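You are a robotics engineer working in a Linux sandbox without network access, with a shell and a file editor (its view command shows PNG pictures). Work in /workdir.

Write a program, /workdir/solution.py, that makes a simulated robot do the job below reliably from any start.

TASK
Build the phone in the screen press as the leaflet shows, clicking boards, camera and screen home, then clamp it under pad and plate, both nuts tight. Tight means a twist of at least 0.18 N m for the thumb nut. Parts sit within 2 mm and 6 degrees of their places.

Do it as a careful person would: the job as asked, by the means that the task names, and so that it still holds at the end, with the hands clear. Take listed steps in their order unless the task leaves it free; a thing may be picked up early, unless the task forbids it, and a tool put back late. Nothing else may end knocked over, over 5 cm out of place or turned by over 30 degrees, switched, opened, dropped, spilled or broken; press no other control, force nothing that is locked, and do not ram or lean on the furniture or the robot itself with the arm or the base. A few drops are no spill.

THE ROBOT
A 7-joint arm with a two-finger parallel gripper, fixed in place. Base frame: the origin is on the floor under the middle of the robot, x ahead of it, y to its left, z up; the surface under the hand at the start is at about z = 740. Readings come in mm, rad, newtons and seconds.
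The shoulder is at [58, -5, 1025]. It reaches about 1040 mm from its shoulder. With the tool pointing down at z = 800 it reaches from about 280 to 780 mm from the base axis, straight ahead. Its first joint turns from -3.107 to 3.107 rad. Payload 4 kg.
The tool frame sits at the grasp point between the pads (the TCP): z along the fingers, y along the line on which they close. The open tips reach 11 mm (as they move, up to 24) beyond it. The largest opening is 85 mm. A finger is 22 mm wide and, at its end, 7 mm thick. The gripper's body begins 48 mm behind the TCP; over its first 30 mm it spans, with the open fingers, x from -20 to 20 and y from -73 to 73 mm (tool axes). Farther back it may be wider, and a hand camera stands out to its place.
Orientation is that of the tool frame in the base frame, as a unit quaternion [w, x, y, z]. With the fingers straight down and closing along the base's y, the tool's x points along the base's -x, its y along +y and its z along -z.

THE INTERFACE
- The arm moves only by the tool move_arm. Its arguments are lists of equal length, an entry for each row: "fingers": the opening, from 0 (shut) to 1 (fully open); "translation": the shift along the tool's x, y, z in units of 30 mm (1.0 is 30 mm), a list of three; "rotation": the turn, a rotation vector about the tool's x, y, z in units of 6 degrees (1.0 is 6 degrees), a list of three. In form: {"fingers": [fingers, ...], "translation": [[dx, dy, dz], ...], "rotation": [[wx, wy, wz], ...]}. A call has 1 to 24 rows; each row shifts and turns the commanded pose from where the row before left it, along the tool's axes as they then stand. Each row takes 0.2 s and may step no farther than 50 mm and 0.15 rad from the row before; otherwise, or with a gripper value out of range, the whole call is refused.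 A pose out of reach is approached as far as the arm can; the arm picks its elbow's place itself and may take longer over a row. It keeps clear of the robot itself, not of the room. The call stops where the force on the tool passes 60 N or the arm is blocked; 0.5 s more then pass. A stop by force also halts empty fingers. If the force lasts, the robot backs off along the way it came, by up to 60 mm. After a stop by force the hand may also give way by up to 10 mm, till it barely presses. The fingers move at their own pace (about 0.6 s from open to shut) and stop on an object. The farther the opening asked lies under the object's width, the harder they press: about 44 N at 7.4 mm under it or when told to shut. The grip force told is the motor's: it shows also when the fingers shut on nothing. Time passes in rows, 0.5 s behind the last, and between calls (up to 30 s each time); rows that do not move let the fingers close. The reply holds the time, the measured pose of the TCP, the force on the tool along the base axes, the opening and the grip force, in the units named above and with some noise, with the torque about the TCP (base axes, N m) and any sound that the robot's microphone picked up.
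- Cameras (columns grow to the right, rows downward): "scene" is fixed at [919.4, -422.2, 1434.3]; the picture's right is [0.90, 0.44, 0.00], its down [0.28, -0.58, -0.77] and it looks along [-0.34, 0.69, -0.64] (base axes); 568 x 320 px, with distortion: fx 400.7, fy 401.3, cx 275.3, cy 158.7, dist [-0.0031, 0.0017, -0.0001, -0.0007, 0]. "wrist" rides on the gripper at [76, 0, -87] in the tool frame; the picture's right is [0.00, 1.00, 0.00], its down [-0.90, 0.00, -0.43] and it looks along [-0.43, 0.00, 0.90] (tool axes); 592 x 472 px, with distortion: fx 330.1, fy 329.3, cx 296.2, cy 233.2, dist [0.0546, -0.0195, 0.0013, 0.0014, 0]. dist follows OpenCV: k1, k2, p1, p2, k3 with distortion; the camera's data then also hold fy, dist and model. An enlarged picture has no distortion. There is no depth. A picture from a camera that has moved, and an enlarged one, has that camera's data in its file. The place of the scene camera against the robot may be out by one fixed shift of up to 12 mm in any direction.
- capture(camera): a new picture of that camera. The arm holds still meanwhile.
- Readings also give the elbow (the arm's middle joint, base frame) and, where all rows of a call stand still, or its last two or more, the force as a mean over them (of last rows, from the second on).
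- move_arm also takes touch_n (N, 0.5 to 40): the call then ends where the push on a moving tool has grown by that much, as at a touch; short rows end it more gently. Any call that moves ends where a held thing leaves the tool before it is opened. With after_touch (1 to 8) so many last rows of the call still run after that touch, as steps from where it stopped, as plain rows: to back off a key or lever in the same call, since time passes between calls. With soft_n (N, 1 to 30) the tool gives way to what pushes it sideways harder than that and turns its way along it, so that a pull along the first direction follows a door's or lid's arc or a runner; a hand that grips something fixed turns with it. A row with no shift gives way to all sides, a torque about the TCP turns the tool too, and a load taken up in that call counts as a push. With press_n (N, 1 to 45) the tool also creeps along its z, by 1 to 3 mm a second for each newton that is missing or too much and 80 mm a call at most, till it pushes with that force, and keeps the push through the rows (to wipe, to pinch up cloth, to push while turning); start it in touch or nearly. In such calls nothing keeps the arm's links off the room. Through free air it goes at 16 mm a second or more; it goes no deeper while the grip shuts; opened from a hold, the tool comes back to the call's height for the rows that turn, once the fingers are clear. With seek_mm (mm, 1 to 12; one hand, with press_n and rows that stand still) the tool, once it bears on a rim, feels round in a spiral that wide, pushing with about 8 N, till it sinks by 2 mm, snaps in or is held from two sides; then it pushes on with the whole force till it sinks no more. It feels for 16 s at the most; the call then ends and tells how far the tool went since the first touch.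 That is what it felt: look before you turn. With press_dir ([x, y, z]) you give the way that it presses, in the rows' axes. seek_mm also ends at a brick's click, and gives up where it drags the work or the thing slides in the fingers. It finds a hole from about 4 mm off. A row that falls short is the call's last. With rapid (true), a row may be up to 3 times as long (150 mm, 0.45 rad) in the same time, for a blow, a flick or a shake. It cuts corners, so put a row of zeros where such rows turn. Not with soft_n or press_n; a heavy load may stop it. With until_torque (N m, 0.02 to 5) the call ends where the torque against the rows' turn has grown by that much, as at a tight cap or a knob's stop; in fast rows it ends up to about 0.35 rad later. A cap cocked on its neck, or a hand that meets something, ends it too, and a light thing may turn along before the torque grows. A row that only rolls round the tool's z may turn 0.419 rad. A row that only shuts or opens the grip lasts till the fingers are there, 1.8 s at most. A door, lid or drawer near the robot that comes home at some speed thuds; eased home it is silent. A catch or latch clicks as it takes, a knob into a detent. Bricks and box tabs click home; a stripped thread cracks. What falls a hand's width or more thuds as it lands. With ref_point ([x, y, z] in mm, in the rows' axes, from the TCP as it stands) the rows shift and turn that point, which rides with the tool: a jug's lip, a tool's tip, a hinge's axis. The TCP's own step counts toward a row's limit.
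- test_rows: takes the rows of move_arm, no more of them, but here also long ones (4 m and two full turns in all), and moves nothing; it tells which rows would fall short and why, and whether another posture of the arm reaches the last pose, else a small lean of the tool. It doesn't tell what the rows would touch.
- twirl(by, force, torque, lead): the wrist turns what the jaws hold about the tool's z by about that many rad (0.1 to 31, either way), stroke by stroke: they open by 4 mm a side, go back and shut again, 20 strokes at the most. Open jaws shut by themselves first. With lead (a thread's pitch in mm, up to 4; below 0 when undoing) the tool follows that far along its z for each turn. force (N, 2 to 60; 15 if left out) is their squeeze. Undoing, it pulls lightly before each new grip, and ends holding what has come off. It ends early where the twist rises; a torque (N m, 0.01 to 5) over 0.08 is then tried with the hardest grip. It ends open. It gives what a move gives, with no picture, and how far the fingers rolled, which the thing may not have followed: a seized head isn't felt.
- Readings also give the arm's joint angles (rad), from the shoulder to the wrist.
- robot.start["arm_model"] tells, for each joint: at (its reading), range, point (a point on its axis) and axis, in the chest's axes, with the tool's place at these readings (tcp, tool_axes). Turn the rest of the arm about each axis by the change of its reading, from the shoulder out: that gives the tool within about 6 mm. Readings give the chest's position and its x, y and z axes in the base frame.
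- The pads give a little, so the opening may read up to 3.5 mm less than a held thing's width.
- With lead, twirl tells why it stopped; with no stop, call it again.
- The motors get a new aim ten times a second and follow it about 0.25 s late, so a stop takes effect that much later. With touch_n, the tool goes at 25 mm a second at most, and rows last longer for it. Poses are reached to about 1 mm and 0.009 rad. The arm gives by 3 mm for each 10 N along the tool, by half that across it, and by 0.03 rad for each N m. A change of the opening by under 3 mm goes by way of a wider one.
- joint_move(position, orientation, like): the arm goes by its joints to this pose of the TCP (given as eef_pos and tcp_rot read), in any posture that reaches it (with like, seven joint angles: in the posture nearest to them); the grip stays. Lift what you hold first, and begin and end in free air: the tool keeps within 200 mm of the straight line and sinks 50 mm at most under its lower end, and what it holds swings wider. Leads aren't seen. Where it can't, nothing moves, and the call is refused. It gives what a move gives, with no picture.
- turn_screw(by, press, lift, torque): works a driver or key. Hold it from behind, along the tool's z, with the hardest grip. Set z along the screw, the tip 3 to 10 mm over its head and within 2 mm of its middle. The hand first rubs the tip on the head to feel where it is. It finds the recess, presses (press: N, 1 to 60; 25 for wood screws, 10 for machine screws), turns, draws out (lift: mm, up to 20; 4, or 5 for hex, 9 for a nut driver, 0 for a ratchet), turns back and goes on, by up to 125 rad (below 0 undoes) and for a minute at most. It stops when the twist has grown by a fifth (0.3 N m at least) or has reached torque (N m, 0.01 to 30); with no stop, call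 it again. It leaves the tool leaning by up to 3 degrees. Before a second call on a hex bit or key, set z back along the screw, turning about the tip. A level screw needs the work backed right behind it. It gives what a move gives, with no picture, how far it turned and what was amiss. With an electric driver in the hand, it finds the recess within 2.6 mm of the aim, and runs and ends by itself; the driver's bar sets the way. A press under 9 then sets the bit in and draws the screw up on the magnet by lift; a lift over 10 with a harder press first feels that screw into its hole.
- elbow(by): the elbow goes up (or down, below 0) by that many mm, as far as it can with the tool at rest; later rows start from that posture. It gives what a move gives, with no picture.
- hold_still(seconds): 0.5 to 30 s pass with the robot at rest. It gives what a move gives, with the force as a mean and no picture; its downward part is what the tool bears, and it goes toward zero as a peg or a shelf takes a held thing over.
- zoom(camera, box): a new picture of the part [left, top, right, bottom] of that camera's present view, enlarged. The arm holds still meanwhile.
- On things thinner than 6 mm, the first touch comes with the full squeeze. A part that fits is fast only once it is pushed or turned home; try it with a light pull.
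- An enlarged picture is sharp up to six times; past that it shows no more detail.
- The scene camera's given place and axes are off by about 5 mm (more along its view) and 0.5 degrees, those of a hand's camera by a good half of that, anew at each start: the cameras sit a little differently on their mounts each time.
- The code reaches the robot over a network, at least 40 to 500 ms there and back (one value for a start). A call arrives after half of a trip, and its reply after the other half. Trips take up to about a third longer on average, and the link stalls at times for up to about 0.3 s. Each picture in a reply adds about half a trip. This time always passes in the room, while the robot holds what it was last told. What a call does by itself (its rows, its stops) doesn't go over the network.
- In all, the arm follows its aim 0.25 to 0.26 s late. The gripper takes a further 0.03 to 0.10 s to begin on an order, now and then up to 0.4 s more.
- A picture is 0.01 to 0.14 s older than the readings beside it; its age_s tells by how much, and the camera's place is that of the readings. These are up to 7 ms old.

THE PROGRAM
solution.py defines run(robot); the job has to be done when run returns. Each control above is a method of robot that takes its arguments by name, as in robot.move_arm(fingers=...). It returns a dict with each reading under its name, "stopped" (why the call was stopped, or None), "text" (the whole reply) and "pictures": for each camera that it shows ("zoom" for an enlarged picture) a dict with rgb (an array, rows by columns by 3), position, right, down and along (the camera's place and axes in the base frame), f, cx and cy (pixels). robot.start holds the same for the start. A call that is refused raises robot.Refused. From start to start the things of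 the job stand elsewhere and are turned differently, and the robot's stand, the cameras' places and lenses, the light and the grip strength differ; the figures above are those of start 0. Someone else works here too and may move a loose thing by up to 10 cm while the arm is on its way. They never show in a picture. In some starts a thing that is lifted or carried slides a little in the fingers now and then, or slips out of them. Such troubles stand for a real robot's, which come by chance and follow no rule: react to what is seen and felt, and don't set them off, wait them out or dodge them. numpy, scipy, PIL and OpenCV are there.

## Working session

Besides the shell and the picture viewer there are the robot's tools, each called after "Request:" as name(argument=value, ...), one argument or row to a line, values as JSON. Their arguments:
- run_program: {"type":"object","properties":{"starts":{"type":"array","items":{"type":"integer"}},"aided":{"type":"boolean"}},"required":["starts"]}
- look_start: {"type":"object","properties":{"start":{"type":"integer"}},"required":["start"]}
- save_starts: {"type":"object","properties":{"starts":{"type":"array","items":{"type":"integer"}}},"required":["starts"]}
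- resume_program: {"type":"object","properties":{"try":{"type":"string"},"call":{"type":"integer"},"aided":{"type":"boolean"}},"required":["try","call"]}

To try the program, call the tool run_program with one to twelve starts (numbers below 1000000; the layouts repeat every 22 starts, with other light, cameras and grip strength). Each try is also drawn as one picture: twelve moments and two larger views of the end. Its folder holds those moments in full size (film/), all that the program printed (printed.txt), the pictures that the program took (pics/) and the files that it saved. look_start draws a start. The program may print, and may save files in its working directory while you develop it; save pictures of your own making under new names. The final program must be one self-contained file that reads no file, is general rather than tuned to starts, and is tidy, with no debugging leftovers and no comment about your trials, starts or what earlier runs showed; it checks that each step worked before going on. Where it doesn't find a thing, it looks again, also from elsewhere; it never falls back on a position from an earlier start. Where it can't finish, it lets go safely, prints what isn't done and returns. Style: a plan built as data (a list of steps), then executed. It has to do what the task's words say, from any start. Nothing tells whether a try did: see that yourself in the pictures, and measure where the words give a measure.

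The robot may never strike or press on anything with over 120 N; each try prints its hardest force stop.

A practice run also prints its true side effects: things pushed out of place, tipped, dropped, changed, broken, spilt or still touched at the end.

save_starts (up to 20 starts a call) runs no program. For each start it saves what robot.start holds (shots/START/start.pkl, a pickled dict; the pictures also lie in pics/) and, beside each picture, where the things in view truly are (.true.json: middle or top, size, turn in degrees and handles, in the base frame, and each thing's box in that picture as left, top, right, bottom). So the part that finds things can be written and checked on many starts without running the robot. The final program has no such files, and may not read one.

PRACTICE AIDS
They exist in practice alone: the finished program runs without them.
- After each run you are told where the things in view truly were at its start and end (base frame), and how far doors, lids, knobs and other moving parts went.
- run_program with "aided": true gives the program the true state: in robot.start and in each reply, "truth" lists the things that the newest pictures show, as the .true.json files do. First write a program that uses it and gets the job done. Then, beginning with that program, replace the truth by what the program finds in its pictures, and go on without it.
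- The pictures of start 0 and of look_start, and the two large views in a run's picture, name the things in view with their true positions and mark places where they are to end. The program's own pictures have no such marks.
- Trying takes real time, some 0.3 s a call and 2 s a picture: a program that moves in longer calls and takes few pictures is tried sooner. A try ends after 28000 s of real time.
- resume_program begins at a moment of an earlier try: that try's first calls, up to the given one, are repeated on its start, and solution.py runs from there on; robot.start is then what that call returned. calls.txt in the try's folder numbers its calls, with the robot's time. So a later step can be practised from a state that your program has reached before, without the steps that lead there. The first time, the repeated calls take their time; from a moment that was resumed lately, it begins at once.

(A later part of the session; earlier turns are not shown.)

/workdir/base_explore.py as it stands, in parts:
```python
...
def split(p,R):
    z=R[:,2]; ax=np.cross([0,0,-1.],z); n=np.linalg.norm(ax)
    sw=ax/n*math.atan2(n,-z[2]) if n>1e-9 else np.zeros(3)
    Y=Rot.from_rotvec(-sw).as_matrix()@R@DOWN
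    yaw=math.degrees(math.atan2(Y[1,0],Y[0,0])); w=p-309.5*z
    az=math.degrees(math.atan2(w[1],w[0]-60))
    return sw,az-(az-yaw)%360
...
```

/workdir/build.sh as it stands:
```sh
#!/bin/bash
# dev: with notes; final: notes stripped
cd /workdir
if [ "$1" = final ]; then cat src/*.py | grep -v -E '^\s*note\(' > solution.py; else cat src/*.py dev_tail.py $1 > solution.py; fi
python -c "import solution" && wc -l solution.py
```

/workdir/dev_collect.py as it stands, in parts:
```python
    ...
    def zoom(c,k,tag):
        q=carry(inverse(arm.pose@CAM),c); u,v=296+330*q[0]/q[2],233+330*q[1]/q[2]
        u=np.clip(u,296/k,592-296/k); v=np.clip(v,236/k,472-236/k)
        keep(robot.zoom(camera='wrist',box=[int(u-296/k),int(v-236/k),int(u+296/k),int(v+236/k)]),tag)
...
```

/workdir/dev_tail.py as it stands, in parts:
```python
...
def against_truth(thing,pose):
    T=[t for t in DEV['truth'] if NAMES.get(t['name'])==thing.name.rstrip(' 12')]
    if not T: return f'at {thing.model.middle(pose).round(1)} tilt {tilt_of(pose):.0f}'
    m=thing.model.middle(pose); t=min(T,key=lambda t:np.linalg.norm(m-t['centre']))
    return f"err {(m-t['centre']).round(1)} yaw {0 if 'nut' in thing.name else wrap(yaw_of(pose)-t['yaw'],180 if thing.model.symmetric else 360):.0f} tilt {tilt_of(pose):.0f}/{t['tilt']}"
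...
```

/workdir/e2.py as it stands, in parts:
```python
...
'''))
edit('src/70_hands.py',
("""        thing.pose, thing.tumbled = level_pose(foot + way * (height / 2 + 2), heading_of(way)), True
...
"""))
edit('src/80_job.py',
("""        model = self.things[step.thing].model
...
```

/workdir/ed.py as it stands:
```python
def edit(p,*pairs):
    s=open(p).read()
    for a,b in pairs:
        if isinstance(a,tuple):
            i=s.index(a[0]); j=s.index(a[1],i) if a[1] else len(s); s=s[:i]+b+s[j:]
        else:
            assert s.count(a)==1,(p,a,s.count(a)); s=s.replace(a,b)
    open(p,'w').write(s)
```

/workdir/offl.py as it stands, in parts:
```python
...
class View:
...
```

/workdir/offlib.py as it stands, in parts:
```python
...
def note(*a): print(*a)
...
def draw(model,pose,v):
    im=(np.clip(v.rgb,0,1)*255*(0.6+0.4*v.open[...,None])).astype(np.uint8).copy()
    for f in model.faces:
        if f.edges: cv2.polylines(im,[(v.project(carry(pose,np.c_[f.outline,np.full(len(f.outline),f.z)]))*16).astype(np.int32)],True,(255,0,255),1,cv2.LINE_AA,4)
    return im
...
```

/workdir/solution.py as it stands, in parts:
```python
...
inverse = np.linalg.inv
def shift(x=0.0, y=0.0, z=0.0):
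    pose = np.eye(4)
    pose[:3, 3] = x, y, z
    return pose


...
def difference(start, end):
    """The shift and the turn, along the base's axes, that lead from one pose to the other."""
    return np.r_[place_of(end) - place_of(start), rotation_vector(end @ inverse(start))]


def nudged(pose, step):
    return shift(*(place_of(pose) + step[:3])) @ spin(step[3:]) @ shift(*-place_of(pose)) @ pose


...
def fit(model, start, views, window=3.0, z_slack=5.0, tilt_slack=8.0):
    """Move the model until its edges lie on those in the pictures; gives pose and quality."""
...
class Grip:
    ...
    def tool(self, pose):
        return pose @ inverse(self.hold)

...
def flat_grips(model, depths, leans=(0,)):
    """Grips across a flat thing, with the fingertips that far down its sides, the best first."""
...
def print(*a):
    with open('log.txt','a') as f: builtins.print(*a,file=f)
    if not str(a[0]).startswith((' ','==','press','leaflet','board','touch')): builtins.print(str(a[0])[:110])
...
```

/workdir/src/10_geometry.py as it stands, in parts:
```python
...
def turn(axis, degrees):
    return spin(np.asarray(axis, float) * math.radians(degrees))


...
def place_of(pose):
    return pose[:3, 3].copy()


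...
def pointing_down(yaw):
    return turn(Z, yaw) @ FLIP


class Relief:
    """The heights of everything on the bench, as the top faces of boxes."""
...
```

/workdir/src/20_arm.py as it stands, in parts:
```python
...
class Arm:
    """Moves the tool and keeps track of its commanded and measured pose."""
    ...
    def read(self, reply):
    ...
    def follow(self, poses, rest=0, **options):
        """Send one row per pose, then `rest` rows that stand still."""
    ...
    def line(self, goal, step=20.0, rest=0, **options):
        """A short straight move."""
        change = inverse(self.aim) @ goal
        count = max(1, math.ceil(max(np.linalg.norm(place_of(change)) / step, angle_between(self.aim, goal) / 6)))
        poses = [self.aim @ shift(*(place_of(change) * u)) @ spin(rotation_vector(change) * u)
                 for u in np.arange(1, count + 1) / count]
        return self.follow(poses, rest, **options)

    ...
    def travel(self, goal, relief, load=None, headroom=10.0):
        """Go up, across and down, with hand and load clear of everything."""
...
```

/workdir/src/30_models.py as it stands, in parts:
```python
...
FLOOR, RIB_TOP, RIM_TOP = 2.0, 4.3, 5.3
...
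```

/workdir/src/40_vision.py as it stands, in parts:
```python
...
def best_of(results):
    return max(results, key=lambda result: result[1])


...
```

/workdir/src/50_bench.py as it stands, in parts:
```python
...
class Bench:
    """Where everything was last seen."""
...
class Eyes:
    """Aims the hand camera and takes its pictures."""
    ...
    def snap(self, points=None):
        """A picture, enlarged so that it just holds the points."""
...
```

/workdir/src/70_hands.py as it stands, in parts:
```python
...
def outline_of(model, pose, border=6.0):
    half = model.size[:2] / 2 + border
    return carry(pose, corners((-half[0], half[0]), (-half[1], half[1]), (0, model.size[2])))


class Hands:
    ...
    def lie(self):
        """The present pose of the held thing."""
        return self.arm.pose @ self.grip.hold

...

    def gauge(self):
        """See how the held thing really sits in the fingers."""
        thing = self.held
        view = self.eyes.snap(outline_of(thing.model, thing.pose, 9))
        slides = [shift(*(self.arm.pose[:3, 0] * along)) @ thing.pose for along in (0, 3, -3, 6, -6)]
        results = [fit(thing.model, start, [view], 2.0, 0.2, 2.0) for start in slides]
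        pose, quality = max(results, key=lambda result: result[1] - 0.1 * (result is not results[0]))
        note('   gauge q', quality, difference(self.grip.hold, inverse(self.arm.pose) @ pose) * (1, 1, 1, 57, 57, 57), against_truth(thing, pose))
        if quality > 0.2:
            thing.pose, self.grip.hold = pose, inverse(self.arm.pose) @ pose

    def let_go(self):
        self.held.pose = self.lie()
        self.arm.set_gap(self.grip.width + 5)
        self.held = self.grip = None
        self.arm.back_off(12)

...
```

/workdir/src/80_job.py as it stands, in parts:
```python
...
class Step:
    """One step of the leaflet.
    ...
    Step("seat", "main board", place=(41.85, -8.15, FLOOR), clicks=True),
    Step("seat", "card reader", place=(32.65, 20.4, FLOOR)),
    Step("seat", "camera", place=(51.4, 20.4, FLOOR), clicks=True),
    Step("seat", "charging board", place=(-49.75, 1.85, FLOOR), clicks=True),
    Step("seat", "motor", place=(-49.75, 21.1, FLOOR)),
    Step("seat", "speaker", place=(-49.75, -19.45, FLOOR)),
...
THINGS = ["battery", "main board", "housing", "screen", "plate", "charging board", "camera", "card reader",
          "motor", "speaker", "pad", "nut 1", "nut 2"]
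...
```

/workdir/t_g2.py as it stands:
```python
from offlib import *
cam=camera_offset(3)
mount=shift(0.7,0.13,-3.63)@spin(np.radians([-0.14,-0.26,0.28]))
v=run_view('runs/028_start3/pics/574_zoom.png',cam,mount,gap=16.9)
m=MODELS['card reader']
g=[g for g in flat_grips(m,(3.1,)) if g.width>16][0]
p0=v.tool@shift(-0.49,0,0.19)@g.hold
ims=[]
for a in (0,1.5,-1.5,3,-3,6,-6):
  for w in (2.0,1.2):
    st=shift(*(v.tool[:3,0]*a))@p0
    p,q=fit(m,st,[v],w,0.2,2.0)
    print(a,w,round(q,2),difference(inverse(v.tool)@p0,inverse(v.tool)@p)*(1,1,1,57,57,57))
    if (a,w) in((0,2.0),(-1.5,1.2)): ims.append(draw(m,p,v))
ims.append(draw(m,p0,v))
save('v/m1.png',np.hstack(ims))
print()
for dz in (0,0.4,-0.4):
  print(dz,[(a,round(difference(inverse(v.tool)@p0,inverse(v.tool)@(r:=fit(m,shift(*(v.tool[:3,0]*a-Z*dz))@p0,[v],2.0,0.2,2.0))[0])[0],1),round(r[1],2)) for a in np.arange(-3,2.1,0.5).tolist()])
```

```bash
cd /workdir; diff <(sed -n '/^class Hands/,/^def run/p' runs/028_start3/solution.py) <(sed -n '/^class Hands/,/^def run/p' <(cat src/*.py)) | head -30; ls runs/028_start3/pics | sort -n | tail -14; cat >> t_g2.py <<'E'
R=np.random.default_rng(0)
print('mc')
for g in [g for g in flat_grips(m,(3.1,)) if g.width>16][:2]:
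  p0=v.tool@shift(-0.49,0,0.19)@g.hold
  out=[]
  for i in range(25):
    st=nudged(p0,np.r_[R.normal(0,0.5,2),R.normal(0,0.2),R.normal(0,0.008,3)])
    p,q=fit(m,st,[v],2.0,0.2,2.0); out.append((round(float(difference(inverse(v.tool)@p0,inverse(v.tool)@p)[0]),1),round(q,2)))
  print(out)
E
./py t_g2.py | tail -3
```

```text
563_zoom.json
563_zoom.png
565_zoom.json
565_zoom.png
568_zoom.json
568_zoom.png
574_zoom.json
574_zoom.png
575_zoom.json
575_zoom.png
594_zoom.json
594_zoom.png
596_zoom.json
596_zoom.png
mc
[(-0.6, 0.85), (-0.8, 0.85), (-0.9, 0.85), (-0.6, 0.87), (-0.8, 0.85), (-0.7, 0.85), (-0.5, 0.88), (-0.7, 0.84), (-0.7, 0.84), (-0.6, 0.86), (-0.4, 0.85), (-0.7, 0.84), (-0.5, 0.85), (-0.7, 0.85), (-0.5, 0.87), (-0.8, 0.84), (-0.9, 0.84), (-0.6, 0.85), (-0.7, 0.85), (-0.5, 0.84), (-0.7, 0.85), (-0.7, 0.85), (-0.7, 0.85), (-0.6, 0.34), (-0.9, 0.86)]
[(-0.8, 0.85), (-0.9, 0.83), (-0.4, 0.85), (-0.6, 0.84), (-0.8, 0.86), (-0.6, 0.85), (-0.6, 0.85), (-0.6, 0.85), (-0.7, 0.85), (-0.7, 0.85), (-0.7, 0.86), (-0.7, 0.88), (-0.7, 0.84), (-0.9, 0.83), (-0.9, 0.86), (-0.6, 0.83), (-0.8, 0.84), (-0.5, 0.85), (-0.7, 0.85), (-0.7, 0.85), (2.2, 0.59), (-0.8, 0.86), (-1.0, 0.87), (-0.9, 0.84), (-0.7, 0.86)]
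```

```bash
cd /workdir; cat > t_g3.py <<'E'
exec(open('t_g2.py').read().split('ims=[]')[0])
R=np.random.default_rng(0); ims=[]
for i in range(150):
    st=nudged(p0,np.r_[R.normal(0,0.5,2),R.normal(0,0.2),R.normal(0,0.008,3)])
    p,q=fit(m,st,[v],2.0,0.2,2.0)
    if q<0.7:
        print(difference(inverse(v.tool)@p0,inverse(v.tool)@st)*(1,1,1,57,57,57),difference(inverse(v.tool)@p0,inverse(v.tool)@p)*(1,1,1,57,57,57),round(q,2)); ims.append(draw(m,p,v))
E
./py t_g3.py
```

```text
[-0.4  -1.27 -0.07  0.26  0.02 -0.17] [-0.63 -2.09 -0.07  0.1   0.29  0.96] 0.34
[ 1.34  0.6   0.16 -0.75 -0.12  0.01] [ 2.15 -0.27  0.15 -0.74 -0.35 -0.23] 0.6
[ 0.22 -1.19 -0.19 -0.39  0.14  0.44] [-0.52 -2.03 -0.19 -0.51  0.41  0.8 ] 0.35
[ 0.18  0.95 -0.07  0.03  0.26 -0.27] [-0.61  1.51 -0.07 -0.05  0.73  0.44] 0.37
[ 0.24 -1.26  0.27 -0.06  0.66 -0.52] [-0.78 -2.07  0.26 -0.18  0.91  0.26] 0.34
[ 1.35  0.01  0.34  0.07 -0.16  0.35] [ 2.02 -0.33  0.34  0.04 -0.42  0.15] 0.6
```

```bash
cd /workdir; cat > e_a.py <<'E'
from ed import edit
edit('src/70_hands.py',
(('    def gauge(self):','    def let_go(self):'),'''    def gauge(self):
        """See how the held thing really sits in the fingers: it may slide along them, but stays midway between them."""
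        thing = self.held
        view = self.eyes.snap(outline_of(thing.model, thing.pose, 9))
        tool, results = self.arm.pose, [(self.grip.hold, 0.2)]
        for along, across in itertools.product((0, 2.5, -2.5, 5, -5, 7.5, -7.5), (0, 0.7, -0.7)):
            pose, quality = fit(thing.model, tool @ shift(along, across) @ self.grip.hold, [view], 2.0, 0.2, 2.0)
            slid = difference(self.grip.hold, inverse(tool) @ pose)
            if abs(slid[1]) < 1.2:
                results.append((inverse(tool) @ pose, quality - 0.1 * np.clip(abs(slid[0]) - 1.5, 0, 1)))
        note('   gauge q', best_of(results)[1], difference(self.grip.hold, best_of(results)[0]) * (1, 1, 1, 57, 57, 57), against_truth(thing, tool @ best_of(results)[0]))
        self.grip.hold = best_of(results)[0]
        thing.pose = self.lie()

'''))
edit('src/80_job.py',
('''    Step("seat", "card reader", place=(32.65, 20.4, FLOOR)),
    Step("seat", "camera", place=(51.4, 20.4, FLOOR), clicks=True),
''','''    Step("seat", "camera", place=(51.4, 20.4, FLOOR), clicks=True),
    Step("seat", "card reader", place=(32.65, 20.4, FLOOR)),
'''))
E
./py e_a.py; for s in 111 113 114 118 119; do echo "--- $s"; grep -v -E '^( |==|press|leaflet|board|touch)' runs/026_start$s/log.txt | cut -c1-130; done
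```

```text
--- 111
seat (housing): the arm was stopped on its way: dropped on purpose
seat (housing): the arm was stopped on its way: dropped on purpose
seat (main board): the main board is not in the fingers
seat (camera): the arm was stopped on its way: dropped on purpose
seat (battery): the battery is not in the fingers
seat (battery): the arm was stopped on its way: dropped on purpose
seat (screen): the arm was stopped on its way: dropped on purpose
seat (pad): the pad is not in its place
seat (plate): the plate is not in the fingers
seat (plate): the plate is not in its place
seat (plate): the press is no longer where it was seen
letting go: the arm was stopped on its way: stopped in row 13: the held thing left the tool; the commanded pose is now the measure
run down (nut 1): the nut 1 is no longer where it was seen
The phone is built and clamped.
t=2395 calls=1667 pics=294
--- 113
seat (card reader): the arm was stopped on its way: dropped on purpose
seat (motor): the arm was stopped on its way: dropped on purpose
seat (screen): the arm was stopped on its way: dropped on purpose
seat (screen): the arm was stopped on its way: dropped on purpose
seat (screen): the arm was stopped on its way: dropped on purpose
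seat (pad): the pad is not in its place
The phone is built and clamped.
t=2644 calls=1423 pics=257
--- 114
seat (card reader): the arm was stopped on its way: dropped on purpose
seat (motor): the arm was stopped on its way: dropped on purpose
seat (battery): the arm was stopped on its way: dropped on purpose
seat (pad): the arm was stopped on its way: dropped on purpose
run down (nut 2): the arm was stopped on its way: stopped in row 9: the held thing left the tool; the commanded pose is now the me
run down (nut 2): the nut 2 does not settle on its stud
The phone is built and clamped.
t=2444 calls=1553 pics=246
--- 118
seat (housing): the arm was stopped on its way: dropped on purpose
seat (main board): the arm was stopped on its way: dropped on purpose
seat (motor): the arm was stopped on its way: dropped on purpose
seat (speaker): the arm was stopped on its way: dropped on purpose
seat (speaker): the arm was stopped on its way: dropped on purpose
The phone is built and clamped.
t=3356 calls=1775 pics=359
--- 119
seat (camera): the arm was stopped on its way: dropped on purpose
seat (charging board): the arm was stopped on its way: dropped on purpose
seat (speaker): the speaker is not in its place
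seat (speaker): the arm was stopped on its way: dropped on purpose
seat (speaker): the speaker does not go home
seat (speaker): there is no way to get at the speaker
seat (speaker): there is no way to get at the speaker
seat (speaker): there is no way to get at the speaker
seat (speaker): there is no way to get at the speaker
seat (battery): the arm was stopped on its way: dropped on purpose
The phone is built and clamped.
t=2678 calls=1845 pics=285
```

```bash
cd /workdir; grep -n -B14 -A6 "pad is not in its place\|plate is not in its place" runs/026_start111/log.txt | cut -c1-170 | head -90
```

```text
259-  look pad q 0.88 err [-0.3 -0.1 -0.8] yaw 0 tilt 1/0 
260-       level q 0.58 dz 0.7 tilt 0.86 err [-0.2 -0.  -0.1] yaw 0 tilt 0/0
261-  pick pad q 0.92 moved [ 0.12 -0.09 -0.  ] skew 0.0 slant 0.0 cost 0.0
262-   closed 51.9 17.8 [0.75 0.   0.19] [ 0.05 -0.14  0.13]
263-   gauge q 0.91 [ 1.29 -0.08  0.04  0.12 -0.03 -0.  ] err [ 0.3 -0.  -0.1] yaw 0 tilt 0/0
264-   base press q 0.82 [-0.03 -0.11 -0.06] lack 0
265-   down [ 0.03  0.87 -0.34] slack 1.5 [ 0.9 -0.7  0.1]
266-   align [0.21 0.22 0.17] [0.4 0.1 0. ]
267-  review press q 0.59 [-0.25  0.18  0.    0.    0.   -0.07]
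268-   check pad q 0.84 [-1.5   0.61]
269-  look pad q 0.93 err [-0.1  0.3 -0.5] yaw 0 tilt 0/0 
270-       level q 0.77 dz 0.57 tilt 0.27 err [0.1 0.4 0. ] yaw 0 tilt 0/0
271-  look pad q 0.93 err [-0.3  0.  -0.8] yaw 0 tilt 0/0 
272-       level q 0.69 dz 0.83 tilt 0.26 err [-0.6  0.2  0. ] yaw 0 tilt 0/0
273:seat (pad): the pad is not in its place
274-  review press q 0.6 [ 0.24 -0.31  0.   -0.    0.    0.02]
275-== seat (pad) t=1166 calls=883 pics=208
276-  look pad q 0.98 err [ 0.1  0.3 -0.6] yaw 0 tilt 0/0 
277-       level q 0.68 dz 0.59 tilt 0.33 err [0.4 0.4 0. ] yaw 0 tilt 0/0
278-  pick pad q 0.91 moved [-0.02 -0.34 -0.  ] skew 0.0 slant 0.0 cost 0.0
279-   closed 52.2 17.7 [-0.48  0.   -0.01] [-0.25 -0.08  0.5 ]
--
298-       level q 0.79 dz 0.12 tilt 1.59 err [-1.   0.7 -0.1] yaw -0 tilt 0/0
299-  pick plate q 0.82 moved [ 0.53 -0.2   0.  ] skew 0.0 slant 0.0 cost 0.0
300-   closed 48.1 17.4 [ 0.66 -0.   -0.02] [-0.14 -0.19  0.2 ]
301-   gauge q 0.9 [ 1.11 -0.11  0.07  0.2  -0.04  0.24] err [-0.3  0.3 -0. ] yaw 0 tilt 0/0
302-   base press q 0.16 [-0.05 -0.01 -0.  ] lack 0
303-   down [0.65 0.63 6.72] slack 1.5 [ 2.6 -0.6 -1.7]
304-   ring [0.55 0.23 4.43] [ 3.  -2.3 -1.6]
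305-   ring [0.48 0.3  2.73] [ 2.1 -0.9 -2.9]
306-  review press q 0.48 [-0.16 -0.19  0.   -0.    0.    0.03]
307-   check plate q 0.68 [-0.95 -0.91]
308-  look plate q 0.87 err [-1.1  0.6 -0.8] yaw 0 tilt 1/0 
309-       level q 0.6 dz -2.14 tilt 1.35 err [-1.6  0.1 -3. ] yaw 0 tilt 0/0
310-  look plate q 0.83 err [-1.2  0.4 -0.9] yaw 0 tilt 1/0 
311-       level q 0.45 dz -2.09 tilt 1.12 err [-0.6  0.5 -3. ] yaw 0 tilt 0/0
312:seat (plate): the plate is not in its place
313-  review press q 0.33 [-0.17  0.25  0.    0.    0.   -0.  ]
314-== seat (plate) t=1304 calls=996 pics=235
315-  look plate q 0.9 err [-1.   0.5 -0.6] yaw 0 tilt 1/0 
316-       level q 0.61 dz -2.38 tilt 1.46 err [-1.5 -0.1 -3. ] yaw 0 tilt 0/0
317-  pick plate q 0.82 moved [0.24 0.17 0.  ] skew 0.0 slant 1.46 cost 0.0
318-   closed 48.2 18.1 [-0.24  0.   -0.11] [-0.16  0.02 -0.08]
```

```bash
cd /workdir; sed -n 318,372p runs/026_start111/log.txt | cut -c1-170; echo; grep -B12 -A3 "pad is not in its place" runs/026_start113/log.txt | cut -c1-150;  grep -B10 -A12 "does not settle" runs/026_start114/log.txt | cut -c1-150
```

```text
   closed 48.2 18.1 [-0.24  0.   -0.11] [-0.16  0.02 -0.08]
   gauge q 0.92 [ 1.81 -0.08  0.2   0.01  0.05 -0.14] err [-0.6  0.1 -1. ] yaw 0 tilt 0/2
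   base press q 0.05 [ 0.43 -0.22  0.04] lack 0
seat (plate): the press is no longer where it was seen
    ! 1013 stopped in row 13: the held thing left the tool; the commanded pose is now the measured one
letting go: the arm was stopped on its way: stopped in row 13: the held thing left the tool; the commanded pose is now the measured one
  look plate q 0.87 err [-0.5  0.9 -0.2] yaw -0 tilt 3/3 
       level q 0.44 dz -3.91 tilt 2.67 err [-0.5  0.9 -4.1] yaw -0 tilt 0/3
  review press q 0.74 [ 0.4  -0.21  0.    0.    0.   -0.06]
== seat (plate) t=1339 calls=1023 pics=244
  look plate q 0.88 err [-0.7  1.1  0.1] yaw -0 tilt 2/3 
       level q 0.39 dz -4.19 tilt 2.45 err [-0.6  1.  -4.1] yaw -0 tilt 0/3
  pick plate q 0.79 moved [ 0.02 -0.2  -0.  ] skew 0.0 slant 2.45 cost 0.0
   closed 47.9 17.5 [ 0.64 -0.    0.18] [-0.09  0.07  0.42]
   gauge q 0.93 [ 1.24 -0.13  0.33  0.24 -0.21  0.21] err [-0.2  0.  -0.7] yaw 0 tilt 0/0
   base press q 0.21 [ 0.19 -0.07  0.04] lack 0
   down [ 0.83  0.64 -0.04] slack 1.5 [-0.3  0.3 -1. ]
   align [ 0.28 -0.11  0.96] [ 3.5 -4.  -1.2]
  review press q 0.49 [-0.31  0.05  0.   -0.    0.    0.08]
   check plate q 0.67 [-0.77  0.43]
== run down (nut 1) t=1398 calls=1077 pics=251
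     collar 0.0 0.68 0.37
  look nut 1 q 0.65 err [-0.8  0.7  0.3] yaw 0 tilt 1/0 
       level q 0.63 dz -0.39 tilt 1.45 err [-0.6  0.6 -0.1] yaw 0 tilt 0/0
  pick nut 1 q 0.01 moved [ 1.55  1.41 -0.  ] skew 0.0 slant 0.0 cost 0.0
run down (nut 1): the nut 1 is no longer where it was seen
  review press q 0.46 [-0.02  0.08  0.    0.    0.   -0.07]
== run down (nut 1) t=1415 calls=1090 pics=256
  look nut 1 q 0.0 err [-44.6  40.6  -0.1] yaw 0 tilt 0/0 
  look nut 1 q 0.0 err [-44.6  40.6  -0.1] yaw 0 tilt 0/0 
  comb nut 1 [(0.97, array([568., -23., 748.])), (0.97, array([469.,  78., 748.])), (0.84, array([473.,  81., 770.])), (0.76, array([558., -11., 748.]))]
     collar 0.0 0.67 0.38
  look nut 1 q 0.64 err [-1.2  0.2  0.4] yaw 0 tilt 3/0 
       level q 0.65 dz -0.44 tilt 3.17 err [-0.8  0.4 -0.1] yaw 0 tilt 0/0
  pick nut 1 q 0.78 moved [-0.02  0.    0.  ] skew 0.0 slant 0.0 cost 0.0
   closed 26.8 17.8 [ 0.4   0.   -0.17] [0.12 0.07 0.19]
   gauge q 0.71 [ 0.3   0.01  0.1  -0.45 -0.62 -0.1 ] err [-0.7  0.1  0.1] yaw 0 tilt 1/1
   base press q 0.54 [-0.2  -0.35  0.08] lack 0
   down [ 0.24 -0.64 -0.8 ] slack 0.8 [ 0.3 -0.4  0.1]
   twirl 15.71 fingers rolled: 15.708 | strokes: 6
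     collar 0.0 0.65 0.36
   nut on stud q 0.65 [-82.03  -0.41   3.7 ] 0.73 err [-0.6  0.8 -0.3] yaw 0 tilt 1/0
   twirl 11.32 fingers rolled: 11.327 | strokes: 5
     collar 0.0 0.63 0.35
   nut on stud q 0.63 [-82.36  -0.42   1.88] 0.66 err [-0.9  1.  -0.1] yaw 0 tilt 1/0
== run down (nut 2) t=1617 calls=1169 pics=271
     collar 0.0 0.68 0.37
  look nut 2 q 0.65 err [-1.1  0.4 -0.1] yaw 0 tilt 2/0 
       level q 0.65 dz 0.0 tilt 1.51 err [-0.9  0.5 -0.1] yaw 0 tilt 0/0
  pick nut 2 q 0.7 moved [0.32 0.06 0.  ] skew 0.0 slant 0.0 cost 0.0
   closed 25.0 15.5 [ 0.32  0.   -0.47] [-0.38  0.09  0.26]
   gauge q 0.7 [ 0.09  0.05  0.01 -0.18 -1.03 -0.  ] err [-0.9  0.8  0.4] yaw 0 tilt 1/1
   base press q 0.33 [-0.77  0.17  0.04] lack 0
   down [ 0.86 -0.44 -0.29] slack 0.8 [0.4 0.3 0. ]
   twirl 15.71 fingers rolled: 15.708 | strokes: 6

  pick pad q 0.76 moved [ 0.1 -0.5 -0. ] skew 0.0 slant 0.0 cost 0.0
   closed 51.9 21.0 [ 0.52 -0.   -0.27] [ 0.1   0.13 -0.09]
   gauge q 0.77 [ 0.67  0.36 -0.08 -0.05 -0.24  0.03] err [ 0.4 -0.6 -0.2] yaw -0 tilt 0/0
   base press q 0.83 [ 0.02 -0.14 -0.  ] lack 0
   down [-0.61 -0.35  0.08] slack 1.5 [0.1 0.5 0.8]
   align [-0.11 -0.32  1.48] [0.1 0.3 0.2]
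  review press q 0.63 [ 0.17 -0.28  0.    0.    0.   -0.02]
   check pad q 0.9 [-1.29  0.69]
  look pad q 0.79 err [-0.1 -0.2 -0.5] yaw -0 tilt 0/0 
       level q 0.64 dz 0.6 tilt 0.19 err [0.3 0.1 0.1] yaw -0 tilt 0/0
  look pad q 0.97 err [ 0.2 -0.3 -0.8] yaw -0 tilt 0/0 
       level q 0.63 dz 0.9 tilt 0.37 err [-0.2 -0.   0.1] yaw -0 tilt 0/0
seat (pad): the pad is not in its place
  review press q 0.58 [-0.13  0.15 -0.    0.    0.    0.04]
== seat (pad) t=1499 calls=878 pics=211
  look pad q 0.97 err [ 0.3 -0.  -0.4] yaw -0 tilt 0/0 
     collar 0.0 0.68 0.35
  look nut 2 q 0.66 err [-0.1  0.   0.3] yaw 0 tilt 2/0 
       level q 0.65 dz -0.23 tilt 1.7 err [0.  0.  0.1] yaw 0 tilt 0/0
  pick nut 2 q 0.55 moved [ 0.66 -0.23  0.  ] skew 0.0 slant 0.0 cost 0.0
   closed 25.2 12.1 [ 0.84  0.   -0.32] [-0.11  0.26  0.22]
   gauge q 0.9 [ 0.72  0.14  0.26  0.26  0.34 -0.2 ] err [ 2.1 -0.   2.4] yaw 0 tilt 1/1
   base press q 0.33 [ 0.32 -0.75 -0.08] lack 0
   down [ 0.53 -0.39  2.35] slack 0.8 [ 2.1  0.3 -0.8]
   ring [ 0.4  -0.35  2.04] [ 5.1  1.3 -1.3]
   ring [ 0.36 -0.3   2.04] [3.  1.2 1.6]
run down (nut 2): the nut 2 does not settle on its stud
     collar 0.0 0.7 0.37
  look nut 2 q 0.67 err [ 0.5 -0.4  0.5] yaw 0 tilt 3/0 
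       level q 0.62 dz -0.42 tilt 2.87 err [ 0.9 -0.4  0.1] yaw 0 tilt 0/0
  review press q 0.37 [-0.55 -0.15  0.    0.    0.   -0.26]
== run down (nut 2) t=1564 calls=1008 pics=221
     collar 0.0 0.67 0.37
  look nut 2 q 0.65 err [ 0.4 -0.6 -0.1] yaw 0 tilt 2/0 
       level q 0.67 dz 0.21 tilt 2.46 err [ 0.7 -0.4  0.1] yaw 0 tilt 0/0
  pick nut 2 q 0.52 moved [-0.01 -0.09  0.  ] skew 0.0 slant 0.0 cost 0.0
   closed 25.2 11.9 [-0.41 -0.   -0.02] [-0.03 -0.09 -0.1 ]
   gauge q 0.69 [-1.08  0.16  0.27  0.08 -1.26 -0.08] err [ 0.2 -0.3  0. ] yaw 0 tilt 1/0
   base press q 0.29 [-0.29 -0.02  0.02] lack 0
```

```bash
cd /workdir; for n in pad plate; do echo $n; grep -h "check $n " runs/02[2456]_start*/{log,printed}.txt 2>/dev/null | sed 's/.*\[//;s/\]//' | awk '{printf "(%s %s) ", $1,$2}'; echo; done; grep -h -A4 "pick plate" runs/02[456]_start*/{log,printed}.txt 2>/dev/null | grep -E "base|down" | awk '/base/{printf "%s ", $4} /down/{print}' | cut -c1-50 | paste - - | head -30
```

```text
pad
(0.4 0.41) (-1.5 0.61) (-0.85 -0.1) (-1.29 0.69) (-0.96 0.48) (-0.12 -0.79) (-0.22 -0.26) (-0.1 0.9) (0.37 -0.06) (1.56 0.89) (1.03 -0.3) (-0.23 -0.44) (-0.59 0.22) (-0.05 1.1) (0.12 0.89) (-0.13 0.06) (-0.38 -0.) (1.72 -1.) (1.13 -0.82) (1.46 -0.78) (-0.48 -0.08) (-0.11 1.57) (-0.39 0.39) (1.23 0.32) (0.25 0.99) (-0.42 -0.45) (-0.15 0.49) (-0.45 -0.47) (0.5 0.49) (1.83 -1.33) (0.4 -0.93) (0.05 -0.7) (-0.58 0.95) 
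plate
(0.87 -0.27) (-0.95 -0.91) (-0.77 0.43) (-0.8 0.31) (0.61 0.25) (-0.46 -0.07) (0.95 0.16) (-0.65 -0.61) (0.81 0.81) (0.85 -0.64) (-0.4 -0.68) (-0.13 0.25) (0.56 0.12) (0.11 0.83) (-0.66 -0.33) (-0.76 0.73) (0.46 -0.81) (-0.8 0.7) (0.1 -0.61) (-0.34 -0.24) (0.94 0.58) (-0.66 -0.41) (0.87 0.27) (1.19 -1.91) (0.89 -0.57) (-0.12 0.85) (-0.69 0.85) (-0.64 -0.59) (-0.72 0.78) 
0.38    down [0.1  0.9  0.08] slack 1.5 [ 0.6  0.5	0.16    down [0.65 0.63 6.72] slack 1.5 [ 2.6 -0.6
0.05 0.21    down [ 0.83  0.64 -0.04] slack 1.5 [-	0.29    down [-0.15 -0.29 -0.09] slack 1.5 [-0.1 -
0.29    down [0.25 0.84 0.09] slack 1.5 [0.3 0.1 0	0.36    down [-0.68  0.89  0.56] slack 1.5 [ 1.   
0.55    down [-0.26  0.48  1.5 ] slack 1.5 [-0.4  	0.27    down [0.07 0.41 2.5 ] slack 1.5 [0.8 0.4 0
0.4    down [0.01 0.04 0.26] slack 1.5 [ 0.  -0.7 	0.43    down [0.23 0.28 3.07] slack 1.5 [ 1.5  0.8
0.27    down [-0.13 -0.1   0.04] slack 1.5 [-0.2 -	0.38    down [0.26 0.51 1.52] slack 1.5 [-0.4  0.5
0.39    down [ 0.51  0.35 -0.32] slack 1.5 [-0.5  	0.39    down [0.08 0.76 0.08] slack 1.5 [0.1 0.3 0
0.15    down [0.28 0.24 2.69] slack 1.5 [ 0.3  0.3	0.15    down [-0.17 -1.05  1.81] slack 1.5 [-0.6 -
0.34    down [-0.78  0.71 -0.19] slack 1.5 [ 0.   	0.4    down [ 0.06  0.13 -0.65] slack 1.5 [ 0.   0
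0.38    down [ 0.27 -0.2   1.11] slack 1.5 [-0.1 -	0.39    down [0.44 0.74 0.16] slack 1.5 [-0.2 -0.9
0.38    down [0.17 0.44 3.55] slack 1.5 [-0.8 -1.1	0.3    down [-0.35  0.29  2.3 ] slack 1.5 [ 0.9  0
0.28    down [0.16 0.64 0.1 ] slack 1.5 [-0.2 -0.3	0.16    down [0.34 0.28 0.93] slack 1.5 [-1.4  0.4
0.14    down [1.52 0.95 2.69] slack 1.5 [ 0.4 -0.8	0.38    down [0.6  0.31 2.48] slack 1.5 [0.8 0.3 0
0.4    down [-0.06  0.04  0.25] slack 1.5 [-1.1  0	
```

```bash
cd /workdir; cat > t_gauge2.py <<'E'
import re,glob,sys,numpy as np,os
for want in ('pad','plate','housing'):
  print(want); rows=[]
  for run in ('022','024','025','026'):
    for d in sorted(glob.glob(f'runs/{run}_start*')):
        f=d+'/log.txt' if os.path.exists(d+'/log.txt') else d+'/printed.txt'
        name=None; g=None; allg=[]
        L=open(f).read().split('\n')
        for l in L:
            m=re.match(r'\s+gauge q (\S+) \[(.*?)\] (.*)',l)
            if m: allg.append(float(m.group(2).split()[0]))
        for l in L:
            m=re.match(r'\s+pick (.*) q ',l)
            if m: name=m.group(1); g=None; al=None
            m=re.match(r'\s+gauge q (\S+) \[(.*?)\] (.*)',l)
            if m and name==want: g=np.array(m.group(2).split(),float); e=m.group(3)
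            m=re.match(r'\s+(align|down) \[(.*?)\]',l)
            if m and name==want: al=np.array(m.group(2).split(),float)
            m=re.match(rf'\s+check {want} q (\S+) \[(.*?)\]',l)
            if m and g is not None:
                c=np.array(m.group(2).split(),float); rows.append((g[0],c[0]-al[0],g[1],c[1]-al[1],np.median(allg),d[5:])); g=None
  if want=='pad':
    for r in sorted(rows): print('  gauge x %.2f  check-align x %.2f | y %.2f %.2f | start median %.2f %s'%r)
  a=np.array([r[:5] for r in rows]); print('corr',np.corrcoef(a[:,0],a[:,1])[0,1].round(2),'abs',np.corrcoef(abs(a[:,0]),abs(a[:,1]))[0,1].round(2),a.std(axis=0).round(2))
E
python t_gauge2.py
```

```text
pad
  gauge x -1.68  check-align x 1.73 | y -0.31 0.61 | start median -0.84 026_start118
  gauge x -1.63  check-align x 1.02 | y -0.14 0.62 | start median 0.15 024_start73
  gauge x -1.42  check-align x 0.12 | y -0.12 -0.14 | start median 0.84 026_start117
  gauge x -1.36  check-align x -0.32 | y 0.16 0.99 | start median -0.99 026_start116
  gauge x -1.33  check-align x 0.01 | y 0.43 1.05 | start median -0.85 024_start74
  gauge x -1.32  check-align x -0.06 | y -0.04 0.83 | start median -0.76 024_start67
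  gauge x -1.29  check-align x 1.66 | y -0.86 -1.32 | start median -0.47 024_start70
  gauge x -1.19  check-align x 0.57 | y -0.27 -0.05 | start median -0.82 026_start110
  gauge x -1.04  check-align x -0.33 | y 0.12 0.54 | start median -0.68 025_start88
  gauge x -0.90  check-align x -0.07 | y -0.42 -0.93 | start median 0.93 025_start95
  gauge x -0.83  check-align x -0.04 | y 0.08 1.02 | start median -0.83 024_start66
  gauge x -0.82  check-align x 0.81 | y -0.83 -1.05 | start median -0.47 024_start70
  gauge x -0.49  check-align x -0.24 | y -0.49 -0.29 | start median -0.30 025_start89
  gauge x -0.48  check-align x -0.27 | y 0.20 -0.75 | start median -0.89 026_start114
  gauge x -0.48  check-align x 0.44 | y -0.07 0.47 | start median -0.76 025_start90
  gauge x -0.38  check-align x -0.38 | y 0.63 1.05 | start median 0.20 025_start96
  gauge x -0.36  check-align x 1.02 | y -0.53 -0.78 | start median -0.30 026_start119
  gauge x -0.17  check-align x -0.48 | y -0.08 0.39 | start median -0.03 024_start72
  gauge x -0.09  check-align x -0.13 | y -0.19 -0.51 | start median -0.20 026_start115
  gauge x 0.07  check-align x -0.49 | y -0.13 -0.73 | start median 0.64 022_start27
  gauge x 0.47  check-align x -0.73 | y 0.34 0.21 | start median -0.15 024_start71
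  gauge x 0.60  check-align x -0.99 | y 0.32 0.76 | start median 0.41 026_start113
  gauge x 0.67  check-align x -1.18 | y 0.36 1.01 | start median 0.41 026_start113
  gauge x 0.67  check-align x -0.48 | y 0.29 0.29 | start median 0.53 024_start69
  gauge x 0.70  check-align x -0.69 | y 0.28 0.28 | start median 0.45 022_start9
  gauge x 0.93  check-align x -1.08 | y -0.08 -0.05 | start median 0.88 026_start111
  gauge x 0.93  check-align x -0.59 | y -0.05 -0.15 | start median 0.77 024_start75
  gauge x 1.09  check-align x 0.60 | y 0.22 -0.69 | start median 0.30 025_start92
  gauge x 1.20  check-align x -0.37 | y 0.27 -0.21 | start median 0.54 024_start68
  gauge x 1.29  check-align x -1.71 | y -0.08 0.39 | start median 0.88 026_start111
  gauge x 1.54  check-align x 2.05 | y 0.43 -1.61 | start median 0.30 025_start92
corr -0.41 abs 0.34 [0.97 0.86 0.35 0.74 0.63]
plate
corr -0.85 abs 0.36 [0.76 0.76 0.34 0.75 0.64]
housing
corr -0.74 abs 0.34 [0.72 0.61 0.35 0.44 0.68]
```

```bash
cd /workdir; cat > x_cam.py <<'E'


def run(robot):
    arm=Arm(robot); bench=Bench(THINGS); eyes=Eyes(robot,arm,bench)
    P=builtins.print
    P('start',robot.start['eef_pos'],robot.start['tcp_rot'],place_of(eyes.camera))
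    home=arm.pose
    for k,(d,yaw) in enumerate([((0,0,0),0),((0,0,0),0),((10,0,0),0),((0,30,0),0),((30,0,10),30),((30,0,10),30),((-40,60,0),60),((-40,-60,0),-30),((60,-60,0),-30)]):
        arm.line(shift(*d)@home@turn(Z,yaw),rest=2)
        a=arm.pose
        v=View(robot.capture(camera='wrist')['pictures']['wrist'])
        z=View(robot.zoom(camera='wrist',box=[200,100,400,260])['pictures']['zoom'])
        arm.follow([arm.aim]); b=arm.pose
        f=lambda t,p: difference(eyes.camera,inverse(t)@p.told)*(1,1,1,57,57,57)
        P(k,f(a,v),f(b,z))
E
./build.sh x_cam.py
```

```text
2489 solution.py
```

Request:
run_program(
  starts=[111,116],
)

```text
start 111: the program ran to its end; ended at 28 s after 36 calls; force stops 0; side effects: none; picture: runs/029_start111/film.png
truly, at the start (base frame, mm): phone housing middle [248.0, 372.0, 749.0], turned -119.0 degrees; card reader middle [651.0, 7.0, 756.0], turned -45.0 degrees; loudspeaker middle [636.0, 99.0, 756.0], turned -45.0 degrees; vibration motor middle [672.0, 64.0, 756.0], turned -45.0 degrees; phone battery middle [386.0, 383.0, 758.0], turned 82.0 degrees; foam pad middle [841.0, 84.0, 749.0], turned -72.0 degrees; pressure plate middle [484.0, 180.0, 757.0], turned -45.0 degrees; main board middle [366.0, 505.0, 748.0], turned 7.0 degrees; charging board middle [580.0, 78.0, 756.0], turned -45.0 degrees; selfie camera middle [615.0, 42.0, 756.0], turned -45.0 degrees; new screen middle [404.0, 390.0, 753.0], turned -45.0 degrees; thumb nut middle [523.0, 14.0, 748.0], turned 129.0 degrees; thumb nut middle [466.0, 76.0, 748.0], turned 127.0 degrees; blue job board middle [548.0, 244.0, 746.0], turned -45.0 degrees; screen press middle [576.0, 272.0, 773.0], turned -45.0 degrees
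truly, at the end (base frame, mm): phone housing middle [248.0, 372.0, 749.0], turned -119.0 degrees; card reader middle [651.0, 7.0, 756.0], turned -45.0 degrees; loudspeaker middle [636.0, 99.0, 756.0], turned -45.0 degrees; vibration motor middle [672.0, 64.0, 756.0], turned -45.0 degrees; phone battery middle [386.0, 383.0, 758.0], turned 82.0 degrees; foam pad middle [841.0, 84.0, 749.0], turned -72.0 degrees; pressure plate middle [484.0, 180.0, 757.0], turned -45.0 degrees; main board middle [366.0, 505.0, 748.0], turned 7.0 degrees; charging board middle [580.0, 78.0, 756.0], turned -45.0 degrees; selfie camera middle [615.0, 42.0, 756.0], turned -45.0 degrees; new screen middle [404.0, 390.0, 753.0], turned -45.0 degrees; thumb nut middle [523.0, 14.0, 748.0], turned 129.0 degrees; thumb nut middle [466.0, 76.0, 748.0], turned 127.0 degrees; blue job board middle [548.0, 244.0, 746.0], turned -45.0 degrees; screen press middle [576.0, 272.0, 773.0], turned -45.0 degrees
start [307.4, 360.3, 1085.6] [0.0, 0.0, 1.0, 0.001] [ 76.8    0.07 -86.7 ]
0 [ 0.  0.  0. -0. -0.  0.] [ 0.    0.    0.    0.   -0.01  0.  ]
1 [ 0.    0.    0.    0.   -0.01 -0.  ] [ 0.    0.    0.   -0.   -0.    0.01]
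2 [-0.13  0.2   0.35 -0.   -0.09  0.02] [-0.3   0.3   0.4  -0.    0.02  0.02]
3 [-0.03 -0.1   0.15 -0.   -0.08  0.  ] [-0.1  -0.    0.1  -0.01  0.03  0.  ]
4 [ 0.14 -0.7  -0.05 -0.08 -0.03 -0.12] [ 0.14 -0.7  -0.15 -0.08 -0.03 -0.13]
5 [ 0.14 -0.7  -0.05 -0.08 -0.03 -0.14] [ 0.14 -0.7  -0.05 -0.07 -0.03 -0.14]
6 [-0.32 -0.03  0.22  0.03  0.    0.06] [-0.32 -0.03  0.22  0.03  0.01  0.05]
7 [ 0.08  0.06  0.21 -0.13 -0.02  0.  ] [ 0.13 -0.03  0.11 -0.13 -0.02  0.01]
8 [-0.14  0.63  0.01 -0.1  -0.    0.  ] [-0.14  0.63  0.11 -0.1  -0.01 -0.  ]

start 116: the program ran to its end; ended at 29 s after 36 calls; force stops 0; side effects: none; picture: runs/029_start116/film.png
truly, at the start (base frame, mm): phone housing middle [502.0, 559.0, 749.0], turned -45.0 degrees; card reader middle [686.0, 113.0, 756.0], turned -45.0 degrees; loudspeaker middle [672.0, 205.0, 756.0], turned -45.0 degrees; vibration motor middle [707.0, 170.0, 756.0], turned -45.0 degrees; phone battery middle [356.0, 349.0, 746.0], turned 109.0 degrees; foam pad middle [854.0, 256.0, 750.0], turned -137.0 degrees; pressure plate middle [520.0, 286.0, 757.0], turned -45.0 degrees; main board middle [490.0, 612.0, 754.0], turned -74.0 degrees; charging board middle [615.0, 184.0, 756.0], turned -45.0 degrees; selfie camera middle [651.0, 148.0, 756.0], turned -45.0 degrees; new screen middle [440.0, 496.0, 753.0], turned -45.0 degrees; thumb nut middle [709.0, 17.0, 752.0], turned -166.0 degrees; thumb nut middle [672.0, 455.0, 754.0], turned 1.0 degrees
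truly, at the end (base frame, mm): phone housing middle [502.0, 559.0, 749.0], turned -45.0 degrees; card reader middle [686.0, 113.0, 756.0], turned -45.0 degrees; loudspeaker middle [672.0, 205.0, 756.0], turned -45.0 degrees; vibration motor middle [707.0, 170.0, 756.0], turned -45.0 degrees; phone battery middle [356.0, 349.0, 746.0], turned 109.0 degrees; foam pad middle [854.0, 256.0, 750.0], turned -137.0 degrees; pressure plate middle [520.0, 286.0, 757.0], turned -45.0 degrees; main board middle [490.0, 612.0, 754.0], turned -74.0 degrees; charging board middle [615.0, 184.0, 756.0], turned -45.0 degrees; selfie camera middle [651.0, 148.0, 756.0], turned -45.0 degrees; new screen middle [440.0, 496.0, 753.0], turned -45.0 degrees; thumb nut middle [709.0, 17.0, 752.0], turned -166.0 degrees; thumb nut middle [672.0, 455.0, 754.0], turned 1.0 degrees
start [484.8, 51.8, 1080.3] [0.0, 0.0, 1.0, 0.0] [ 75.7   0.2 -86.5]
0 [ 0.  0.  0.  0. -0. -0.] [ 0.  0.  0.  0. -0. -0.]
1 [ 0.  0.  0.  0. -0. -0.] [ 0.  0.  0.  0. -0. -0.]
2 [ 0.4  -0.2  -0.2  -0.01  0.02 -0.03] [ 0.4  -0.2  -0.1  -0.    0.01 -0.03]
3 [ 0.1  -0.4   0.1  -0.02  0.   -0.02] [ 0.1  -0.4   0.   -0.02  0.02 -0.02]
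4 [ 0.3   0.16  0.1   0.04  0.03 -0.07] [ 0.21  0.21  0.1   0.03  0.02 -0.08]
5 [ 0.21  0.21  0.1   0.03  0.03 -0.08] [ 0.21  0.21  0.1   0.03  0.03 -0.08]
6 [ 0.69 -0.12 -0.04 -0.05 -0.04 -0.01] [ 0.69 -0.12 -0.14 -0.05 -0.03 -0.03]
7 [ 0.45 -0.31  0.01 -0.03  0.13  0.02] [ 0.36 -0.36 -0.09 -0.02  0.13  0.02]
8 [ 0.44 -0.36 -0.14  0.02  0.04  0.01] [ 0.19 -0.46 -0.29  0.    0.13  0.01]
```

```bash
cd /workdir; cat > x_cam.py <<'E'


def run(robot):
    arm=Arm(robot); bench=Bench(THINGS); eyes=Eyes(robot,arm,bench)
    P=builtins.print
    home=shift(560,250,860)@pointing_down(-135)
    arm.travel(home,Relief(900-60,[]) if 0 else Relief(700,[]))
    arm.aim=home=arm.aim
    for k in range(26):
        d=np.array([0.15*min(k,12),0,-0.15*max(k-12,0)])
        arm.line(shift(*d)@home,rest=2)
        a=arm.pose
        v=View(robot.zoom(camera='wrist',box=[200,100,400,260])['pictures']['zoom'])
        P(k,'cmd',d,'read-cmd',place_of(a)-place_of(home)-d,'cam-cmd',place_of(v.told@inverse(eyes.camera))-place_of(home)-d)
E
./build.sh x_cam.py
```

```text
2488 solution.py
```

Request:
run_program(
  starts=[111],
)

```text
start 111: the program ran to its end; ended at 42 s after 53 calls; force stops 0; side effects: none; picture: runs/030_start111/film.png
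truly, at the start (base frame, mm): phone housing middle [248.0, 372.0, 749.0], turned -119.0 degrees; card reader middle [651.0, 7.0, 756.0], turned -45.0 degrees; loudspeaker middle [636.0, 99.0, 756.0], turned -45.0 degrees; vibration motor middle [672.0, 64.0, 756.0], turned -45.0 degrees; phone battery middle [386.0, 383.0, 758.0], turned 82.0 degrees; foam pad middle [841.0, 84.0, 749.0], turned -72.0 degrees; pressure plate middle [484.0, 180.0, 757.0], turned -45.0 degrees; main board middle [366.0, 505.0, 748.0], turned 7.0 degrees; charging board middle [580.0, 78.0, 756.0], turned -45.0 degrees; selfie camera middle [615.0, 42.0, 756.0], turned -45.0 degrees; new screen middle [404.0, 390.0, 753.0], turned -45.0 degrees; thumb nut middle [523.0, 14.0, 748.0], turned 129.0 degrees; thumb nut middle [466.0, 76.0, 748.0], turned 127.0 degrees; blue job board middle [548.0, 244.0, 746.0], turned -45.0 degrees; screen press middle [576.0, 272.0, 773.0], turned -45.0 degrees
truly, at the end (base frame, mm): phone housing middle [248.0, 372.0, 749.0], turned -119.0 degrees; card reader middle [651.0, 7.0, 756.0], turned -45.0 degrees; loudspeaker middle [636.0, 99.0, 756.0], turned -45.0 degrees; vibration motor middle [672.0, 64.0, 756.0], turned -45.0 degrees; phone battery middle [386.0, 383.0, 758.0], turned 82.0 degrees; foam pad middle [841.0, 84.0, 749.0], turned -72.0 degrees; pressure plate middle [484.0, 180.0, 757.0], turned -45.0 degrees; main board middle [366.0, 505.0, 748.0], turned 7.0 degrees; charging board middle [580.0, 78.0, 756.0], turned -45.0 degrees; selfie camera middle [615.0, 42.0, 756.0], turned -45.0 degrees; new screen middle [404.0, 390.0, 753.0], turned -45.0 degrees; thumb nut middle [523.0, 14.0, 748.0], turned 129.0 degrees; thumb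 nut middle [466.0, 76.0, 748.0], turned 127.0 degrees; screen press middle [576.0, 272.0, 773.0], turned -45.0 degrees; blue job board middle [548.0, 244.0, 746.0], turned -45.0 degrees; screen leaflet middle [795.0, 438.0, 873.0], turned -59.0 degrees
0 cmd [ 0.  0. -0.] read-cmd [-0.62 -0.39 -0.63] cam-cmd [-1.43 -0.71 -0.84]
1 cmd [ 0.15  0.   -0.  ] read-cmd [-0.77 -0.39 -0.63] cam-cmd [-1.58 -0.71 -0.84]
2 cmd [ 0.3  0.  -0. ] read-cmd [-0.92 -0.49 -0.63] cam-cmd [-1.73 -0.81 -0.84]
3 cmd [ 0.45  0.   -0.  ] read-cmd [-0.77 -0.09 -0.23] cam-cmd [-1.46 -0.39 -0.26]
4 cmd [ 0.6  0.  -0. ] read-cmd [-0.82 -0.09 -0.23] cam-cmd [-1.51 -0.38 -0.27]
5 cmd [ 0.75  0.   -0.  ] read-cmd [-0.97 -0.09 -0.23] cam-cmd [-1.66 -0.38 -0.27]
6 cmd [ 0.9  0.  -0. ] read-cmd [-0.32 -0.09 -0.43] cam-cmd [-1.35 -0.47 -0.45]
7 cmd [ 1.05  0.   -0.  ] read-cmd [-0.37 -0.09 -0.23] cam-cmd [-1.49 -0.47 -0.36]
8 cmd [ 1.2  0.  -0. ] read-cmd [-0.52 -0.09 -0.33] cam-cmd [-1.64 -0.47 -0.36]
9 cmd [ 1.35  0.   -0.  ] read-cmd [-0.67 -0.09 -0.33] cam-cmd [-1.8  -0.47 -0.36]
10 cmd [ 1.5  0.  -0. ] read-cmd [-0.82 -0.09 -0.33] cam-cmd [-1.94 -0.47 -0.36]
11 cmd [ 1.65  0.   -0.  ] read-cmd [ 0.03  0.01 -0.33] cam-cmd [-1.01 -0.22 -0.32]
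12 cmd [ 1.8  0.  -0. ] read-cmd [-0.02  0.11 -0.13] cam-cmd [-1.14 -0.1  -0.24]
13 cmd [ 1.8   0.   -0.15] read-cmd [-0.02  0.11  0.02] cam-cmd [-1.14 -0.11 -0.08]
14 cmd [ 1.8  0.  -0.3] read-cmd [-0.02  0.11  0.17] cam-cmd [-1.15 -0.11  0.07]
15 cmd [ 1.8   0.   -0.45] read-cmd [-0.12  0.11  0.32] cam-cmd [-1.15 -0.11  0.22]
16 cmd [ 1.8  0.  -0.6] read-cmd [-0.02  0.11  0.47] cam-cmd [-1.15 -0.11  0.37]
17 cmd [ 1.8   0.   -0.75] read-cmd [-0.02  0.11  0.62] cam-cmd [-1.15 -0.1   0.52]
18 cmd [ 1.8  0.  -0.9] read-cmd [-0.22 -0.09 -0.53] cam-cmd [-1.17  0.   -0.42]
19 cmd [ 1.8   0.   -1.05] read-cmd [-0.12 -0.09 -0.18] cam-cmd [-1.16  0.01 -0.08]
20 cmd [ 1.8  0.  -1.2] read-cmd [-0.12 -0.09 -0.03] cam-cmd [-1.16  0.01 -0.03]
21 cmd [ 1.8   0.   -1.35] read-cmd [-0.12 -0.09  0.12] cam-cmd [-1.16  0.01  0.12]
22 cmd [ 1.8  0.  -1.5] read-cmd [-0.12 -0.09  0.27] cam-cmd [-1.16  0.    0.27]
23 cmd [ 1.8   0.   -1.65] read-cmd [-0.12 -0.09  0.42] cam-cmd [-1.16  0.    0.42]
24 cmd [ 1.8  0.  -1.8] read-cmd [-0.12 -0.09  0.57] cam-cmd [-1.17  0.01  0.57]
25 cmd [ 1.8   0.   -1.95] read-cmd [-0.12 -0.09  0.72] cam-cmd [-1.16  0.01  0.72]
```

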